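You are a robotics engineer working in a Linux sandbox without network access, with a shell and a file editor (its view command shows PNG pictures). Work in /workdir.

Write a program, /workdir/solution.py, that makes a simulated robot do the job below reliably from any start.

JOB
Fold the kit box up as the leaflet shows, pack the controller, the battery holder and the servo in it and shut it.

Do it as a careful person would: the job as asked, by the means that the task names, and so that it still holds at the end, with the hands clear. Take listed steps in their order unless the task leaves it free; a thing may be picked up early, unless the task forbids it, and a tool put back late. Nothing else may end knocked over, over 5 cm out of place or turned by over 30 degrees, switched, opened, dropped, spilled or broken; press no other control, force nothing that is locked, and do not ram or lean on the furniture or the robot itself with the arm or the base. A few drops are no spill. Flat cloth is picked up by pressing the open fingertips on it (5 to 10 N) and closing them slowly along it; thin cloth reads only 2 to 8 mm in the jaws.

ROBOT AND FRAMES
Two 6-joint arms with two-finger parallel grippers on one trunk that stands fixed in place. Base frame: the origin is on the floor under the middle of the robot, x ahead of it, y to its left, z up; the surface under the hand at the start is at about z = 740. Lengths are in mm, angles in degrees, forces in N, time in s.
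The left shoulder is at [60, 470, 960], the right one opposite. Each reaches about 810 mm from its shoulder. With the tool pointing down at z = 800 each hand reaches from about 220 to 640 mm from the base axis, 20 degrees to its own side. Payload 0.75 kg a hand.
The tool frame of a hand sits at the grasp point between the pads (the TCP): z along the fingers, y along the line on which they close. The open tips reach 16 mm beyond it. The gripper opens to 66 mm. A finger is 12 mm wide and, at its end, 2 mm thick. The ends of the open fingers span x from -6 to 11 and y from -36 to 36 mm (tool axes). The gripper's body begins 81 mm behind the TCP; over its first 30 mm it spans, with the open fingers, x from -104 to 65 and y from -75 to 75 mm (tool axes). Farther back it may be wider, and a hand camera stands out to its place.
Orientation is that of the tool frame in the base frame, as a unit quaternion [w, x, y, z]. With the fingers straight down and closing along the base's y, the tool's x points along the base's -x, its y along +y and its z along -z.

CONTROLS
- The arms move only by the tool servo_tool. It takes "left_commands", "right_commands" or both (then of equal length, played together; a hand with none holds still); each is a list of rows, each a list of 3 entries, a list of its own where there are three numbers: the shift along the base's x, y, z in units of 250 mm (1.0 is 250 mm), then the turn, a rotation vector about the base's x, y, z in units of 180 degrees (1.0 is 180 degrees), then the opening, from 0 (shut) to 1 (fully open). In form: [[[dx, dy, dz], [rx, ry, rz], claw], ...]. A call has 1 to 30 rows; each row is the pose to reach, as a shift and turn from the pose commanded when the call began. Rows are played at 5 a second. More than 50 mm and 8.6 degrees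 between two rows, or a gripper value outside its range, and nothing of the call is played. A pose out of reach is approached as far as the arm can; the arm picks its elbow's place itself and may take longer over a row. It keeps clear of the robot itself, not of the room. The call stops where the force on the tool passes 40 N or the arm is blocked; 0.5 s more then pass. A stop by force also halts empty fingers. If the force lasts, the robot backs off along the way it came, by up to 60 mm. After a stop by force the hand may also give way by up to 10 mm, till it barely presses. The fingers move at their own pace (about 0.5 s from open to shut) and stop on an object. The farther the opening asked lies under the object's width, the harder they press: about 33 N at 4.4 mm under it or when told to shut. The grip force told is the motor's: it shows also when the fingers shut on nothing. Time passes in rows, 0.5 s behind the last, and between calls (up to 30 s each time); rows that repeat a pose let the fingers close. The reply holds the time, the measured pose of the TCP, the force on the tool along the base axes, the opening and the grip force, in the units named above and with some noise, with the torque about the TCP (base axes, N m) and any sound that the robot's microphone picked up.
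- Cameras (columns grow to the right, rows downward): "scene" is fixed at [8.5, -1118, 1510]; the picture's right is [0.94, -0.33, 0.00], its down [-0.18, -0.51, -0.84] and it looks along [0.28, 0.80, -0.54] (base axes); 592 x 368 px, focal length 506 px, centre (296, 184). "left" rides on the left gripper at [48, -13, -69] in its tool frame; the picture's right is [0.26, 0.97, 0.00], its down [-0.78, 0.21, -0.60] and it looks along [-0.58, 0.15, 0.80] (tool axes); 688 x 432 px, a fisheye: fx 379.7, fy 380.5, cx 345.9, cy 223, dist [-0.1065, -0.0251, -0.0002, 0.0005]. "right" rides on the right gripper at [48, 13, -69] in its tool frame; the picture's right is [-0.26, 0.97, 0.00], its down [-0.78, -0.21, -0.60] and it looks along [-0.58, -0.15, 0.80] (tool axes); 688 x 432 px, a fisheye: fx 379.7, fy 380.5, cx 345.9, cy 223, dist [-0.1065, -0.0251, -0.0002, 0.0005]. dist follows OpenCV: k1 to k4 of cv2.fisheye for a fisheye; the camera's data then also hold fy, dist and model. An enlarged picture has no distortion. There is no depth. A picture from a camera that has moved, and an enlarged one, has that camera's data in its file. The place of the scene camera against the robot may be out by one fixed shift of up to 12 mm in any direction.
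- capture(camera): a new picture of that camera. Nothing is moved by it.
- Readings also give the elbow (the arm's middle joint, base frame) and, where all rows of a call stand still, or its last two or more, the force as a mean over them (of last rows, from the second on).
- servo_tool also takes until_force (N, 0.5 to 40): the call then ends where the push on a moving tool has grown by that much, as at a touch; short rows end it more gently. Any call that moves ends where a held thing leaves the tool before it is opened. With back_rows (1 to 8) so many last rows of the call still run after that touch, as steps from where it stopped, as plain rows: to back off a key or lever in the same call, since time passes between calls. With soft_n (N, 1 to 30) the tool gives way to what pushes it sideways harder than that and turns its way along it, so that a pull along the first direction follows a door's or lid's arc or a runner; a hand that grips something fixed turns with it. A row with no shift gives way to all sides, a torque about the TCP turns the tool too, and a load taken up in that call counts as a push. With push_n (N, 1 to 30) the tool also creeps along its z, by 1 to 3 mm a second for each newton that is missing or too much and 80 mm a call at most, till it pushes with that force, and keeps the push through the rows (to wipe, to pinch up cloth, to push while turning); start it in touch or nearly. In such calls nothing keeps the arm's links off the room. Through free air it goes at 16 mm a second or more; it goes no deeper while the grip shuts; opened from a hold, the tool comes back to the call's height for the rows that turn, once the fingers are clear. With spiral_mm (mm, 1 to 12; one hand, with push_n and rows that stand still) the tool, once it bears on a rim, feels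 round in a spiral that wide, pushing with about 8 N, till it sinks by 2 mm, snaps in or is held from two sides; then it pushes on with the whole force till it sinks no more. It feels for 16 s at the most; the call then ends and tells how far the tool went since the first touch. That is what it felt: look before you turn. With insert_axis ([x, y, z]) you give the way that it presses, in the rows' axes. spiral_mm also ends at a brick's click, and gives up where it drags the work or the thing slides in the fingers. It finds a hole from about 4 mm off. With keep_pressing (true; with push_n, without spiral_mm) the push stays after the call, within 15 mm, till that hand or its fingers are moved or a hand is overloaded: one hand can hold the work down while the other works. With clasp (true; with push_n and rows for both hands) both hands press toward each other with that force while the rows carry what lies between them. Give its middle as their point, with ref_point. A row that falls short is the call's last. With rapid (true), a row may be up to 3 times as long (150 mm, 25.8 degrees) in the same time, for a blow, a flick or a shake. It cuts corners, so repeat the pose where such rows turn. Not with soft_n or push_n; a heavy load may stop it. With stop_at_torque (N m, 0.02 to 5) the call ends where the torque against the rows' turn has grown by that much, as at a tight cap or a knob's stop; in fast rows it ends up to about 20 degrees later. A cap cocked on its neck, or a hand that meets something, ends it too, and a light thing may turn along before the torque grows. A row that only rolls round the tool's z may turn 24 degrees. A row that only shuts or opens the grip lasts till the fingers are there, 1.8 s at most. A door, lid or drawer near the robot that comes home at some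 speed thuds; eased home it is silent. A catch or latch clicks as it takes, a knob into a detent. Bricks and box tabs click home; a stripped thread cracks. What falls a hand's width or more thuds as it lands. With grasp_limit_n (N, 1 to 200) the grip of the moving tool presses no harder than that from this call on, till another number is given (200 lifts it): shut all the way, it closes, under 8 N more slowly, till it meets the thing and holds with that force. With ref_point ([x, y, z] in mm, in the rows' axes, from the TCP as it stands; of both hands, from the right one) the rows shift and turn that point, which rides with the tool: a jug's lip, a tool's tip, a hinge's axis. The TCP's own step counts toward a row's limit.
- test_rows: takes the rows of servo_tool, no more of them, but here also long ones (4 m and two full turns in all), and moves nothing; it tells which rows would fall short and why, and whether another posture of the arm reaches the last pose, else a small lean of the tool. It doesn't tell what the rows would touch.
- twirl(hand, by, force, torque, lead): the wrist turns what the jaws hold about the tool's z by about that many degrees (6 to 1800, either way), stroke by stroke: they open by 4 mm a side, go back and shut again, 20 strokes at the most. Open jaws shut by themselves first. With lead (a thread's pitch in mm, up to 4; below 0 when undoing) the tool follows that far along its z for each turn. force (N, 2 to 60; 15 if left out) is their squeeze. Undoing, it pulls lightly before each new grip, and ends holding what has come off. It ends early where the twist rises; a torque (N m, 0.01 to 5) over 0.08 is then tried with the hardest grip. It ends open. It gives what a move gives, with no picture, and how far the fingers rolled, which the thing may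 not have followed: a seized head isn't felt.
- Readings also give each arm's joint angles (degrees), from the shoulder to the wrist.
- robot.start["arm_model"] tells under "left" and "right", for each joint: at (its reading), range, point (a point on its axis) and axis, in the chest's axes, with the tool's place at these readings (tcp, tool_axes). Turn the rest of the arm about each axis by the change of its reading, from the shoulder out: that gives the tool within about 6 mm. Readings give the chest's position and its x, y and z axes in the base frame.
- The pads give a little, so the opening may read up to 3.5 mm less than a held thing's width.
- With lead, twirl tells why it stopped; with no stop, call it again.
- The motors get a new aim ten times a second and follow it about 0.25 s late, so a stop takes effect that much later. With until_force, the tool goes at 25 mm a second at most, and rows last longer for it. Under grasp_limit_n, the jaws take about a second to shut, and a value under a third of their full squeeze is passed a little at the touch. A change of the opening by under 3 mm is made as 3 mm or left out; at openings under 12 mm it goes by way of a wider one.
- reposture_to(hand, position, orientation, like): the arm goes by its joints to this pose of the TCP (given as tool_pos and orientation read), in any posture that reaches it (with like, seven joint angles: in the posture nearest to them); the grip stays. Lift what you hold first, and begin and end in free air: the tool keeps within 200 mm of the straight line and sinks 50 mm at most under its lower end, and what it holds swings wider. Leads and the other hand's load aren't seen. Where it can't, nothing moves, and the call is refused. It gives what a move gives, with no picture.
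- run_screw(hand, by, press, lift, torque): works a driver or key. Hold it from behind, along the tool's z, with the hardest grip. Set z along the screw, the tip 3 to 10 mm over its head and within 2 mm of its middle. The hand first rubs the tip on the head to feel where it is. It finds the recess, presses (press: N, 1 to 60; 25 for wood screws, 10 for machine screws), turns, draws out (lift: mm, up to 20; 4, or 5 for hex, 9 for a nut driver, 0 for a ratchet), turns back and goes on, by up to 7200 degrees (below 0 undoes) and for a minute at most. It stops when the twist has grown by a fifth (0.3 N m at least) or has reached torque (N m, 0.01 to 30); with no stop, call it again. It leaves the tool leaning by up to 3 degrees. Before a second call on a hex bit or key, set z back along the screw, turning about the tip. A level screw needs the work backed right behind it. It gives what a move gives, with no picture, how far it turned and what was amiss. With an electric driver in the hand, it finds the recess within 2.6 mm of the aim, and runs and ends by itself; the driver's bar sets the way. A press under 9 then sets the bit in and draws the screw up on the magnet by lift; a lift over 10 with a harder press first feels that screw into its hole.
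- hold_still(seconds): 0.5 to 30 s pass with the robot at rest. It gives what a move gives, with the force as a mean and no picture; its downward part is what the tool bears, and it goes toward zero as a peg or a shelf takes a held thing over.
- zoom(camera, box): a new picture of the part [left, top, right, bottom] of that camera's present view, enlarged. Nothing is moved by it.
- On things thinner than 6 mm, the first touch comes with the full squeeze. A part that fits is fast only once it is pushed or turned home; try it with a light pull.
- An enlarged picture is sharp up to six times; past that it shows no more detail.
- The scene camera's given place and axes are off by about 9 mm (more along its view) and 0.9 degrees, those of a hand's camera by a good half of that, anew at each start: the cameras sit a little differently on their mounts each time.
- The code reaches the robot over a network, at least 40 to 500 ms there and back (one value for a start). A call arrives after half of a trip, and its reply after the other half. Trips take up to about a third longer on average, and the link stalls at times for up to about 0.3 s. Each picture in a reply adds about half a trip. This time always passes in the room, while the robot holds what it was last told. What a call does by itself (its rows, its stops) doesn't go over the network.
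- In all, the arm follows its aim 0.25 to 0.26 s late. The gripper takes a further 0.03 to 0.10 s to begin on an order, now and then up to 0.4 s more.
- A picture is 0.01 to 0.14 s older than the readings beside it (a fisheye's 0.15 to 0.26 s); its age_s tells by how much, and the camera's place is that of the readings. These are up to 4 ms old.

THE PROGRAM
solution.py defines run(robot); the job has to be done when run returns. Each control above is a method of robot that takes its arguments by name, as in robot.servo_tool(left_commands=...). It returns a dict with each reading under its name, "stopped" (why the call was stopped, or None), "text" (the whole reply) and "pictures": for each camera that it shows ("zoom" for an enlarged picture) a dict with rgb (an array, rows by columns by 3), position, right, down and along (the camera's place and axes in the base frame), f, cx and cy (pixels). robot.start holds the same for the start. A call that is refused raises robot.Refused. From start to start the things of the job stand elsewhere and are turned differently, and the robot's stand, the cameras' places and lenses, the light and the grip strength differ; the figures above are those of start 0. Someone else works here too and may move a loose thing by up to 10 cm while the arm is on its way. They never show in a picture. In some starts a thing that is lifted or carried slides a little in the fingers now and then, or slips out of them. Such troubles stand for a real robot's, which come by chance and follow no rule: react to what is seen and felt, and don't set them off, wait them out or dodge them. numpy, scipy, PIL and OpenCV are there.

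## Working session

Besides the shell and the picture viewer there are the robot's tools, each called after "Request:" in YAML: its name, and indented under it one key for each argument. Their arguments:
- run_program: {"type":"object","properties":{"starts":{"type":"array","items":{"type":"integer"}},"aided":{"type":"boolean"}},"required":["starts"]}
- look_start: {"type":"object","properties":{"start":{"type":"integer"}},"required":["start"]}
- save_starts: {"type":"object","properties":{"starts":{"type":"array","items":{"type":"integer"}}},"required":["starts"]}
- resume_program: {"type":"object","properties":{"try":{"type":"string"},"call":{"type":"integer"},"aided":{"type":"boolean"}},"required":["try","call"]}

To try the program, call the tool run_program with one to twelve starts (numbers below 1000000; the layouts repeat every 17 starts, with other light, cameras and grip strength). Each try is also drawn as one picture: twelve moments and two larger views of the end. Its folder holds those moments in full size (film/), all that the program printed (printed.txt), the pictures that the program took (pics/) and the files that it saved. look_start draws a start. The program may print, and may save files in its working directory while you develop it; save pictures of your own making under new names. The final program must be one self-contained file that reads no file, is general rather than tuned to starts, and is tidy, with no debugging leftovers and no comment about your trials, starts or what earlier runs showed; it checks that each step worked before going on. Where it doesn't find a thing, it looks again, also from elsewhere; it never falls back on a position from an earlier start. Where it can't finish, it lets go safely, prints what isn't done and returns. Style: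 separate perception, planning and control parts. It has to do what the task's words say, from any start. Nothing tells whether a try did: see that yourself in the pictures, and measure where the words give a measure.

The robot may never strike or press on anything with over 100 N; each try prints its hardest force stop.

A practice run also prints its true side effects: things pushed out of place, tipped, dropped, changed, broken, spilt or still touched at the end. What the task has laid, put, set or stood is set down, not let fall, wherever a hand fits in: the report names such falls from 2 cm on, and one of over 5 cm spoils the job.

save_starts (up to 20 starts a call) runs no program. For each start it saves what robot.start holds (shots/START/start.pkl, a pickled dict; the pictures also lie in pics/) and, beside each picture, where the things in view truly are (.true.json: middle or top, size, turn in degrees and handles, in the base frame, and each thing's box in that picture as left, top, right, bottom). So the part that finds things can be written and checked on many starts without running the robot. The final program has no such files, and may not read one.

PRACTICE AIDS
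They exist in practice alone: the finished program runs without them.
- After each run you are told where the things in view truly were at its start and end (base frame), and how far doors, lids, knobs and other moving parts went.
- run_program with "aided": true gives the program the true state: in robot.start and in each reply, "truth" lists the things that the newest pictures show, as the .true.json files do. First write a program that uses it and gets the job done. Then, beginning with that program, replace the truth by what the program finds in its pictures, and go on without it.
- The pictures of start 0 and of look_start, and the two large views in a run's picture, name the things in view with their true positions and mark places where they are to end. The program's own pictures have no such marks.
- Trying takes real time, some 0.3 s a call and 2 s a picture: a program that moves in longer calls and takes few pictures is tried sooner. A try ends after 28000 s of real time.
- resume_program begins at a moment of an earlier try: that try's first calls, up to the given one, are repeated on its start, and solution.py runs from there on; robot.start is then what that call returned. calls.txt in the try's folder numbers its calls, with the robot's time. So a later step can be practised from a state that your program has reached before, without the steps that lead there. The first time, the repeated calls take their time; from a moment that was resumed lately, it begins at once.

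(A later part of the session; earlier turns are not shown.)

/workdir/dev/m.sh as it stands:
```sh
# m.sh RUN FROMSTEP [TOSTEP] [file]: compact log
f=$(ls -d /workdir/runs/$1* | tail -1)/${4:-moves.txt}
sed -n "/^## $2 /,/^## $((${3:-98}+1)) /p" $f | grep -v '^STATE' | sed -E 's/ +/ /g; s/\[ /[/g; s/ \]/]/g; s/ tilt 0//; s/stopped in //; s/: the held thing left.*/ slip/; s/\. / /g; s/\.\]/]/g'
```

Request:
run_program:
  starts: [19,23,27,30,33]
  aided: true

```text
start 19: the program ran to its end; ended at 491 s after 199 calls; force stops 1, the hardest at 40 N; side effects: none; picture: runs/072_start19/film.png
truly, at the start (base frame, mm): kit box middle [347.0, 2.0, 741.0], turned 149.0 degrees; controller middle [461.0, 248.0, 750.0], turned -81.0 degrees; kit box inside top [346.0, 1.0, 743.0], turned 149.0 degrees; battery holder middle [335.0, 374.0, 750.0], turned 77.0 degrees; servo middle [294.0, 249.0, 750.0], turned -82.0 degrees; kit box right side middle [247.0, 63.0, 741.0], turned to 0.0 degrees (shut 90.0, open 0.0); kit box back wall middle [288.0, -93.0, 741.0], turned to -0.0 degrees (shut 90.0, open 0.0); kit box right back ear middle [189.0, -32.0, 741.0], turned to 0.0 degrees (shut 90.0, open 0.0); kit box front wall middle [405.0, 98.0, 741.0], turned to -0.0 degrees (shut 90.0, open 0.0); kit box right front ear middle [306.0, 159.0, 741.0], turned to -0.0 degrees (shut 90.0, open 0.0); kit box left side middle [447.0, -59.0, 741.0], turned to 0.0 degrees (shut 90.0, open 0.0); kit box wall top middle [420.0, 123.0, 741.0], turned to -0.0 degrees (shut 90.0, open 0.0); kit box left back ear middle [388.0, -154.0, 741.0], turned to 0.0 degrees (shut 90.0, open 0.0); kit box lid middle [232.0, -185.0, 741.0], turned to 0.0 degrees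 (shut 90.0, open 0.0); kit box right lid wing middle [140.0, -132.0, 741.0], turned to 0.0 degrees (shut 90.0, open 0.0); kit box inner wall middle [435.0, 147.0, 741.0], turned to -0.0 degrees (shut 90.0, open 0.0)
truly, at the end (base frame, mm): kit box wall top middle [390.0, 50.0, 793.0], turned to 88.7 degrees (shut 90.0, open 0.0); kit box lid flap middle [389.0, 42.0, 770.0], turned to 86.9 degrees (shut 90.0, open 0.0); kit box inner wall middle [390.0, 46.0, 768.0], turned to 90.5 degrees (shut 90.0, open 0.0); kit box front wall middle [391.0, 53.0, 767.0], turned to 89.4 degrees (shut 90.0, open 0.0); kit box lid middle [378.0, -40.0, 792.0], turned to 92.8 degrees (shut 90.0, open 0.0); kit box right lid wing middle [293.0, -24.0, 772.0], turned to 92.7 degrees (shut 90.0, open 0.0); kit box right side middle [288.0, -20.0, 767.0], turned to 89.6 degrees (shut 90.0, open 0.0); kit box left side middle [469.0, -45.0, 767.0], turned to 90.2 degrees (shut 90.0, open 0.0); kit box back wall middle [366.0, -119.0, 767.0], turned to 87.6 degrees (shut 90.0, open 0.0); leaflet middle [685.0, -46.0, 873.0], turned -86.0 degrees
truly, parts that move: kit box right side turns from 90 (shut) to 0 (open) degrees: 0 at the start, -0.2 to 150.7 on the way, 89.6 at the end; kit box back wall turns from 90 (shut) to 0 (open) degrees: -0 at the start, -1 to 87.6 on the way, 87.6 at the end; kit box right back ear turns from 90 (shut) to 0 (open) degrees: 0 at the start, -44 to 152.6 on the way, 88.8 at the end; kit box front wall turns from 90 (shut) to 0 (open) degrees: -0 at the start, -0.1 to 90.6 on the way, 89.4 at the end; kit box right front ear turns from 90 (shut) to 0 (open) degrees: -0 at the start, -44 to 147.1 on the way, 89.6 at the end; kit box left side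 turns from 90 (shut) to 0 (open) degrees: 0 at the start, 0 to 158.7 on the way, 90.2 at the end; kit box wall top turns from 90 (shut) to 0 (open) degrees: -0 at the start, -0 to 96.8 on the way, 88.7 at the end; kit box left back ear turns from 90 (shut) to 0 (open) degrees: 0 at the start, -66.7 to 157 on the way, 91.3 at the end
Could not raise one side: it lies flat again.
Could not fold up the near wing: it leans outwards.

start 23: the program ran to its end; ended at 494 s after 215 calls; force stops 0; side effects: none; picture: runs/072_start23/film.png
truly, at the start (base frame, mm): kit box middle [341.0, -151.0, 741.0], turned 161.0 degrees; controller middle [565.0, 149.0, 750.0], turned 47.0 degrees; kit box inside top [340.0, -153.0, 743.0], turned 161.0 degrees; battery holder middle [375.0, 138.0, 750.0], turned 76.0 degrees; servo middle [282.0, 304.0, 750.0], turned 141.0 degrees; kit box right side middle [230.0, -113.0, 741.0], turned to 0.0 degrees (shut 90.0, open 0.0); kit box front wall middle [377.0, -45.0, 741.0], turned to -0.0 degrees (shut 90.0, open 0.0); kit box back wall middle [304.0, -257.0, 741.0], turned to -0.0 degrees (shut 90.0, open 0.0); kit box left side middle [451.0, -190.0, 741.0], turned to 0.0 degrees (shut 90.0, open 0.0); kit box wall top middle [387.0, -18.0, 741.0], turned to -0.0 degrees (shut 90.0, open 0.0); kit box right front ear middle [267.0, -7.0, 741.0], turned to -0.0 degrees (shut 90.0, open 0.0); kit box right back ear middle [193.0, -219.0, 741.0], turned to 0.0 degrees (shut 90.0, open 0.0); kit box inner wall middle [396.0, 9.0, 741.0], turned to -0.0 degrees (shut 90.0, open 0.0); kit box left front ear middle [488.0, -83.0, 741.0], turned to -0.0 degrees (shut 90.0, open 0.0); kit box left back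 ear middle [415.0, -295.0, 741.0], turned to 0.0 degrees (shut 90.0, open 0.0); kit box lid middle [269.0, -358.0, 741.0], turned to -0.0 degrees (shut 90.0, open 0.0)
truly, at the end (base frame, mm): kit box wall top middle [392.0, 55.0, 793.0], turned to 87.0 degrees (shut 90.0, open 0.0); kit box lid flap middle [391.0, 47.0, 770.0], turned to 86.9 degrees (shut 90.0, open 0.0); kit box inner wall middle [391.0, 51.0, 768.0], turned to 92.2 degrees (shut 90.0, open 0.0); kit box front wall middle [392.0, 58.0, 767.0], turned to 89.4 degrees (shut 90.0, open 0.0); kit box lid middle [381.0, -35.0, 792.0], turned to 92.8 degrees (shut 90.0, open 0.0); kit box right lid wing middle [296.0, -22.0, 772.0], turned to 92.6 degrees (shut 90.0, open 0.0); kit box right side middle [291.0, -18.0, 767.0], turned to 89.3 degrees (shut 90.0, open 0.0); kit box left side middle [473.0, -38.0, 767.0], turned to 90.0 degrees (shut 90.0, open 0.0); kit box back wall middle [372.0, -115.0, 767.0], turned to 87.6 degrees (shut 90.0, open 0.0); leaflet middle [651.0, -174.0, 873.0], turned -87.0 degrees
truly, parts that move: kit box right side turns from 90 (shut) to 0 (open) degrees: 0 at the start, 0 to 150.3 on the way, 89.3 at the end; kit box front wall turns from 90 (shut) to 0 (open) degrees: -0 at the start, -0.1 to 90.5 on the way, 89.4 at the end; kit box back wall turns from 90 (shut) to 0 (open) degrees: -0 at the start, -0.8 to 87.6 on the way, 87.6 at the end; kit box left side turns from 90 (shut) to 0 (open) degrees: 0 at the start, -0.2 to 157.8 on the way, 90 at the end; kit box wall top turns from 90 (shut) to 0 (open) degrees: -0 at the start, -0 to 97.4 on the way, 87 at the end; kit box right front ear turns from 90 (shut) to 0 (open) degrees: -0 at the start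, -42.6 to 149.2 on the way, 89.6 at the end; kit box right back ear turns from 90 (shut) to 0 (open) degrees: 0 at the start, -42.5 to 155.5 on the way, 90.2 at the end; kit box inner wall turns from 90 (shut) to 0 (open) degrees: -0 at the start, -0 to 102.7 on the way, 92.2 at the end
Could not fold up the near wing: it leans outwards.
Could not pack the controller: stopped in row 6 (left hand): the held thing left the tool; the commanded pose is now the measured one.

start 27: the program ran to its end; ended at 416 s after 171 calls; force stops 0; side effects: none; picture: runs/072_start27/film.png
truly, at the start (base frame, mm): kit box middle [354.0, 13.0, 741.0], turned 163.0 degrees; controller middle [519.0, 284.0, 750.0], turned -27.0 degrees; kit box inside top [353.0, 12.0, 743.0], turned 163.0 degrees; battery holder middle [499.0, 377.0, 750.0], turned 13.0 degrees; servo middle [282.0, 243.0, 750.0], turned -48.0 degrees; kit box right side middle [241.0, 47.0, 741.0], turned to 0.0 degrees (shut 90.0, open 0.0); kit box right back ear middle [209.0, -60.0, 741.0], turned to 0.0 degrees (shut 90.0, open 0.0); kit box back wall middle [321.0, -94.0, 741.0], turned to -0.0 degrees (shut 90.0, open 0.0); kit box right front ear middle [274.0, 155.0, 741.0], turned to -0.0 degrees (shut 90.0, open 0.0); kit box front wall middle [386.0, 121.0, 741.0], turned to -0.0 degrees (shut 90.0, open 0.0); kit box wall top middle [394.0, 148.0, 741.0], turned to -0.0 degrees (shut 90.0, open 0.0); kit box left side middle [466.0, -21.0, 741.0], turned to 0.0 degrees (shut 90.0, open 0.0); kit box inner wall middle [402.0, 176.0, 741.0], turned to -0.0 degrees (shut 90.0, open 0.0); kit box left back ear middle [434.0, -128.0, 741.0], turned to 0.0 degrees (shut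 90.0, open 0.0); kit box left front ear middle [498.0, 87.0, 741.0], turned to -0.0 degrees (shut 90.0, open 0.0); kit box right lid wing middle [187.0, -169.0, 741.0], turned to 0.0 degrees (shut 90.0, open 0.0)
truly, at the end (base frame, mm): kit box wall top middle [392.0, 55.0, 793.0], turned to 88.4 degrees (shut 90.0, open 0.0); kit box lid flap middle [391.0, 47.0, 778.0], turned to 89.0 degrees (shut 90.0, open 0.0); kit box front wall middle [393.0, 59.0, 767.0], turned to 89.4 degrees (shut 90.0, open 0.0); kit box lid middle [382.0, -35.0, 796.0], turned to 90.3 degrees (shut 90.0, open 0.0); kit box right lid wing middle [296.0, -21.0, 776.0], turned to 91.9 degrees (shut 90.0, open 0.0); kit box right side middle [292.0, -17.0, 767.0], turned to 89.6 degrees (shut 90.0, open 0.0); kit box left side middle [473.0, -38.0, 767.0], turned to 90.2 degrees (shut 90.0, open 0.0); kit box back wall middle [372.0, -115.0, 767.0], turned to 87.4 degrees (shut 90.0, open 0.0); leaflet middle [666.0, -9.0, 873.0], turned -93.0 degrees
truly, parts that move: kit box right side turns from 90 (shut) to 0 (open) degrees: 0 at the start, -0.1 to 151.1 on the way, 89.6 at the end; kit box right back ear turns from 90 (shut) to 0 (open) degrees: 0 at the start, -45.4 to 155 on the way, 90.1 at the end; kit box back wall turns from 90 (shut) to 0 (open) degrees: -0 at the start, -0.6 to 87.4 on the way, 87.4 at the end; kit box right front ear turns from 90 (shut) to 0 (open) degrees: -0 at the start, -45.5 to 149.8 on the way, 89.6 at the end; kit box front wall turns from 90 (shut) to 0 (open) degrees: -0 at the start, -0 to 90.5 on the way, 89.4 at the end; kit box wall top turns from 90 (shut) to 0 (open) degrees: -0 at the start, -0 to 98.4 on the way, 88.4 at the end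; kit box left side turns from 90 (shut) to 0 (open) degrees: 0 at the start, 0 to 158.6 on the way, 90.2 at the end; kit box inner wall turns from 90 (shut) to 0 (open) degrees: -0 at the start, -0 to 102.4 on the way, 90.8 at the end

start 30: the program ran to its end; ended at 458 s after 190 calls; force stops 0; side effects: none; picture: runs/072_start30/film.png
truly, at the start (base frame, mm): kit box middle [450.0, -150.0, 741.0], turned -172.0 degrees; controller middle [568.0, 126.0, 750.0], turned -56.0 degrees; kit box inside top [450.0, -152.0, 743.0], turned -172.0 degrees; battery holder middle [332.0, 142.0, 750.0], turned 161.0 degrees; servo middle [419.0, 123.0, 750.0], turned 102.0 degrees; kit box right side middle [334.0, -167.0, 741.0], turned to 0.0 degrees (shut 90.0, open 0.0); kit box right front ear middle [318.0, -55.0, 741.0], turned to -0.0 degrees (shut 90.0, open 0.0); kit box inner wall middle [425.0, 18.0, 741.0], turned to -0.0 degrees (shut 90.0, open 0.0); kit box front wall middle [434.0, -39.0, 741.0], turned to -0.0 degrees (shut 90.0, open 0.0); kit box wall top middle [429.0, -10.0, 741.0], turned to -0.0 degrees (shut 90.0, open 0.0); kit box right back ear middle [350.0, -277.0, 741.0], turned to 0.0 degrees (shut 90.0, open 0.0); kit box back wall middle [466.0, -261.0, 741.0], turned to -0.0 degrees (shut 90.0, open 0.0); kit box left side middle [566.0, -133.0, 741.0], turned to 0.0 degrees (shut 90.0, open 0.0); kit box left front ear middle [549.0, -22.0, 741.0], turned to -0.0 degrees (shut 90.0, open 0.0); kit box right lid wing middle [376.0, -385.0, 741.0], turned to 0.0 degrees (shut 90.0, open 0.0); kit box left back ear middle [581.0, -244.0, 741.0], turned to 0.0 degrees (shut 90.0, open 0.0)
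truly, at the end (base frame, mm): kit box wall top middle [390.0, 52.0, 793.0], turned to 88.9 degrees (shut 90.0, open 0.0); kit box lid flap middle [389.0, 44.0, 775.0], turned to 88.2 degrees (shut 90.0, open 0.0); kit box front wall middle [391.0, 56.0, 767.0], turned to 89.4 degrees (shut 90.0, open 0.0); kit box lid middle [379.0, -38.0, 794.0], turned to 91.4 degrees (shut 90.0, open 0.0); kit box right lid wing middle [294.0, -23.0, 774.0], turned to 92.5 degrees (shut 90.0, open 0.0); kit box right side middle [289.0, -19.0, 767.0], turned to 90.1 degrees (shut 90.0, open 0.0); kit box left side middle [470.0, -42.0, 767.0], turned to 90.1 degrees (shut 90.0, open 0.0); kit box back wall middle [369.0, -118.0, 767.0], turned to 87.4 degrees (shut 90.0, open 0.0); leaflet middle [759.0, -44.0, 873.0], turned -97.0 degrees
truly, parts that move: kit box right side turns from 90 (shut) to 0 (open) degrees: 0 at the start, -0.3 to 154.7 on the way, 90.1 at the end; kit box right front ear turns from 90 (shut) to 0 (open) degrees: -0 at the start, -58.5 to 151.2 on the way, 89.6 at the end; kit box inner wall turns from 90 (shut) to 0 (open) degrees: -0 at the start, -0 to 108.8 on the way, 90.3 at the end; kit box front wall turns from 90 (shut) to 0 (open) degrees: -0 at the start, -0 to 90.5 on the way, 89.4 at the end; kit box wall top turns from 90 (shut) to 0 (open) degrees: -0 at the start, -0 to 97.7 on the way, 88.9 at the end; kit box right back ear turns from 90 (shut) to 0 (open) degrees: 0 at the start, -58.4 to 152.7 on the way, 88.6 at the end; kit box back wall turns from 90 (shut) to 0 (open) degrees: -0 at the start, -0.8 to 87.4 on the way, 87.4 at the end; kit box left side turns from 90 (shut) to 0 (open) degrees: 0 at the start, 0 to 158.1 on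 the way, 90.1 at the end

start 33: the program ran to its end; ended at 122 s after 71 calls; force stops 0; side effects: none; picture: runs/072_start33/film.png
truly, at the start (base frame, mm): kit box middle [343.0, -264.0, 741.0], turned 162.0 degrees; controller middle [502.0, -17.0, 750.0], turned -128.0 degrees; kit box inside top [342.0, -265.0, 743.0], turned 162.0 degrees; battery holder middle [334.0, 173.0, 750.0], turned 164.0 degrees; servo middle [388.0, 7.0, 750.0], turned -43.0 degrees; kit box left side middle [454.0, -299.0, 741.0], turned to 0.0 degrees (shut 90.0, open 0.0); kit box left front ear middle [488.0, -192.0, 741.0], turned to -0.0 degrees (shut 90.0, open 0.0); kit box left back ear middle [420.0, -406.0, 741.0], turned to 0.0 degrees (shut 90.0, open 0.0); kit box front wall middle [377.0, -157.0, 741.0], turned to -0.0 degrees (shut 90.0, open 0.0); kit box back wall middle [309.0, -371.0, 741.0], turned to -0.0 degrees (shut 90.0, open 0.0); kit box wall top middle [386.0, -129.0, 741.0], turned to -0.0 degrees (shut 90.0, open 0.0); leaflet middle [701.0, -397.0, 873.0], turned -103.0 degrees; kit box inner wall middle [394.0, -102.0, 741.0], turned to -0.0 degrees (shut 90.0, open 0.0); kit box right front ear middle [265.0, -121.0, 741.0], turned to -0.0 degrees (shut 90.0, open 0.0); kit box right side middle [231.0, -228.0, 741.0], turned to 0.0 degrees (shut 90.0, open 0.0); kit box left lid wing middle [377.0, -508.0, 741.0], turned to 0.0 degrees (shut 90.0, open 0.0)
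truly, at the end (base frame, mm): kit box middle [343.0, -264.0, 741.0], turned 162.0 degrees; controller middle [527.0, -40.0, 750.0], turned -128.0 degrees; kit box inside top [342.0, -265.0, 743.0], turned 162.0 degrees; battery holder middle [346.0, 265.0, 750.0], turned 164.0 degrees; servo middle [458.0, 273.0, 750.0], turned 3.0 degrees; kit box left side middle [454.0, -299.0, 741.0], turned to 0.0 degrees (shut 90.0, open 0.0); kit box back wall middle [309.0, -371.0, 741.0], turned to -0.0 degrees (shut 90.0, open 0.0); kit box front wall middle [377.0, -157.0, 741.0], turned to -0.0 degrees (shut 90.0, open 0.0); kit box left back ear middle [420.0, -406.0, 741.0], turned to 0.0 degrees (shut 90.0, open 0.0); kit box right side middle [231.0, -228.0, 741.0], turned to 0.0 degrees (shut 90.0, open 0.0); kit box left front ear middle [488.0, -192.0, 741.0], turned to -0.0 degrees (shut 90.0, open 0.0); kit box wall top middle [386.0, -129.0, 741.0], turned to -0.0 degrees (shut 90.0, open 0.0); kit box right back ear middle [197.0, -335.0, 741.0], turned to 0.0 degrees (shut 90.0, open 0.0); kit box inner wall middle [394.0, -102.0, 741.0], turned to -0.0 degrees (shut 90.0, open 0.0); kit box right front ear middle [265.0, -121.0, 741.0], turned to -0.0 degrees (shut 90.0, open 0.0); kit box lid middle [276.0, -473.0, 741.0], turned to 0.0 degrees (shut 90.0, open 0.0)
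truly, parts that move: kit box left side turns from 90 (shut) to 0 (open) degrees: 0 at the start, 0 to 0 on the way, 0 at the end; kit box left front ear turns from 90 (shut) to 0 (open) degrees: -0 at the start, -0 to -0 on the way, -0 at the end; kit box left back ear turns from 90 (shut) to 0 (open) degrees: 0 at the start, 0 to 0 on the way, 0 at the end; kit box front wall turns from 90 (shut) to 0 (open) degrees: -0 at the start, -0 to -0 on the way, -0 at the end; kit box back wall turns from 90 (shut) to 0 (open) degrees: -0 at the start, -0 to -0 on the way, -0 at the end; kit box wall top turns from 90 (shut) to 0 (open) degrees: -0 at the start, -0 to -0 on the way, -0 at the end; kit box inner wall turns from 90 (shut) to 0 (open) degrees: -0 at the start, -0 to -0 on the way, -0 at the end; kit box right front ear turns from 90 (shut) to 0 (open) degrees: -0 at the start, -0 to -0 on the way, -0 at the end
Could not get the controller out of the way: the left hand has shut on 15 mm, not on 50 mm.
Could not get the controller out of the way: the left hand has shut on 7 mm, not on 50 mm.
Could not get the controller out of the way: the left arm cannot reach.
Could not get the controller out of the way: the left arm cannot reach.
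Could not get the controller out of the way: the left arm cannot reach.
```

```bash
cd /workdir && wc -l src/*.py && ls runs | tail -12 && sh dev/m.sh 072_start33 3 3 | cut -c1-220 | head -120
```

```text
  313 src/a_model.py
  160 src/b_perception.py
  109 src/b_things.py
  266 src/b_tracking.py
  174 src/c_control.py
  364 src/d_planning.py
  576 src/e_job.py
 1962 total
069_start22
069_start24
070_start17
071_start21
071_start28
071_start39
071_start41
072_start19
072_start23
072_start27
072_start30
072_start33
## 3 get the controller out of the way
 29 t50 l~ [54 290 89] e [-0.7 0.6 2.5] F [-25 13 0] w65.8 0N
[30] scan cont[501 -16 52]/502,-17,52
 31 t58 l [74 287 15] e [-0.8 0.4 0.3] F [7 -3 11] w15.3 14N
 32 t60 l [72 292 30] e [1.9 0.3 0.6] F [28 -15 -8] w35.1 0N
 33 t61 l [68 299 44] e [-0.2 1.7 0.3] F [26 -14 -7] w55.1 0N
 34 t62 l [61 312 80] e [1.9 0.8 -0.5] F [25 -13 -6] w66.0 0N
 35 t66 l~ [-92 368 171] e [1.7 0.8 1.1] F [18 -11 -1] w66.0 0N
 35 t66 r~ [28 -16 171] e [1.6 0.9 1.1] F [-7 -9 -2] w66.0 0N
[36] look l ok 191 0.87 [345.4 -267.8 -17.4] T343,-264,-18 
[37] look r ok 156 0.97 [345.1 -267.8 -17.5] T343,-264,-18 
 38 t68 r~ [37 -34 132] e [0.2 -1.2 -1.1] F [-1 0 6] w66.0 0N
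 39 t71 l~ [60 324 81] e [-1.4 0 0] F [-22 11 3] w66.0 0N
[40] scan cont[513 -24 53]/514,-27,53
 41 t80 l [87 281 16] e [-0.4 -2.2 0.5] F [9 -5 9] w7.3 17N
 42 t81 l [83 285 27] e [-0.3 -0.6 -2.6] F [35 -18 -7] w27.3 0N
 43 t83 l [79 288 37] e [-0.6 -1.3 -3.1] F [31 -16 -6] w47.3 0N
 44 t84 l [69 301 71] e [-0.9 0 -2.9] F [12 -6 -6] w66.0 0N
 45 t88 l~ [-95 367 172] e [0.1 -0.4 1.8] F [18 -11 -2] w66.0 0N
 45 t88 r~ [27 -17 170] e [1 -1.2 0.3] F [-8 -8 -3] w66.0 0N
[46] look l ok 194 0.87 [345.6 -268 -17.4] T343,-264,-18 
[47] look r ok 155 0.95 [344.8 -268.1 -17.5] T343,-264,-18 
 48 t90 r~ [37 -32 132] e [0.3 -0.1 -0.7] F [1 1 8] w66.0 0N
 49 t92 l~ [73 320 83] e [-1.9 0.4 1.5] F [-24 12 3] w66.0 0N
[50] scan cont[527 -36 53]/527,-40,52
 50 t92 l [73 320 83] e [-1.9 0.4 1.5] F [-24 12 3] w66.0 0N
 51 t94 l [69 325 94] e [-0.6 0.1 -2] F [27 -13 -4] w66.0 0N
 52 t96 l [64 330 105] e [-1.1 0.7 -2.9] F [12 -6 -5] w66.0 0N
 53 t98 l~ [-93 368 170] e [1.5 0.3 -0] F [12 -8 -3] w66.0 0N
 53 t98 r~ [27 -15 169] e [0.6 0.7 -0.6] F [-7 -9 -3] w66.0 0N
[54] look l ok 191 0.88 [345.5 -267.8 -17.5] T343,-264,-18 
[55] look r ok 150 0.93 [345 -267.8 -17.5] T343,-264,-18 
 56 t101 r~ [37 -31 133] e [-0 1.2 0.5] F [1 1 7] w66.0 0N
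 57 t104 l~ [92 312 81] e [0.7 -0.1 0.3] F [-30 13 2] w66.0 0N
[58] scan cont[527 -35 53]/527,-40,52
 58 t104 l [92 312 81] e [0.7 -0.1 0.3] F [-30 13 2] w66.0 0N
 59 t106 l [88 316 93] e [-1.1 -0.2 -2.2] F [34 -17 -2] w66.0 0N
 60 t107 l [84 320 105] e [-0.5 -0.8 -1.4] F [33 -15 -1] w66.0 0N
 61 t110 l~ [-93 367 169] e [2.1 -0.3 -0.9] F [18 -11 -3] w66.0 0N
 61 t110 r~ [27 -14 171] e [0.9 1.9 0.8] F [-7 -9 -2] w66.0 0N
[62] look l ok 185 0.85 [345.1 -268 -17.4] T343,-264,-18 
[63] look r ok 156 0.97 [344.7 -268.1 -17.5] T343,-264,-18 
 64 t112 r~ [36 -33 133] e [-0.2 -0.8 -0.4] F [1 1 7] w66.0 0N
 65 t115 l~ [93 311 82] e [0.8 -1.9 1] F [-32 14 0] w66.0 0N
[66] scan cont[527 -35 52]/527,-40,52
 66 t115 l [93 311 82] e [0.8 -1.9 1] F [-32 14 0] w66.0 0N
 67 t117 l [90 315 94] e [1.3 -1.1 -1.9] F [30 -15 -4] w66.0 0N
 68 t118 l [88 319 105] e [0.9 -0.8 -2.7] F [31 -15 -2] w66.0 0N
 69 t121 l~ [-95 366 170] e [-0.3 -1.2 -0.4] F [19 -11 -2] w66.0 0N
 69 t121 r~ [28 -16 171] e [1.4 -0.5 1.1] F [-8 -9 -2] w66.0 0N
[70] look l ok 193 0.86 [345.4 -268.3 -17.4] T343,-264,-18 
[71] look r ok 156 0.97 [344.7 -268.2 -17.5] T343,-264,-18 
todo:2035 AssertionError()
```

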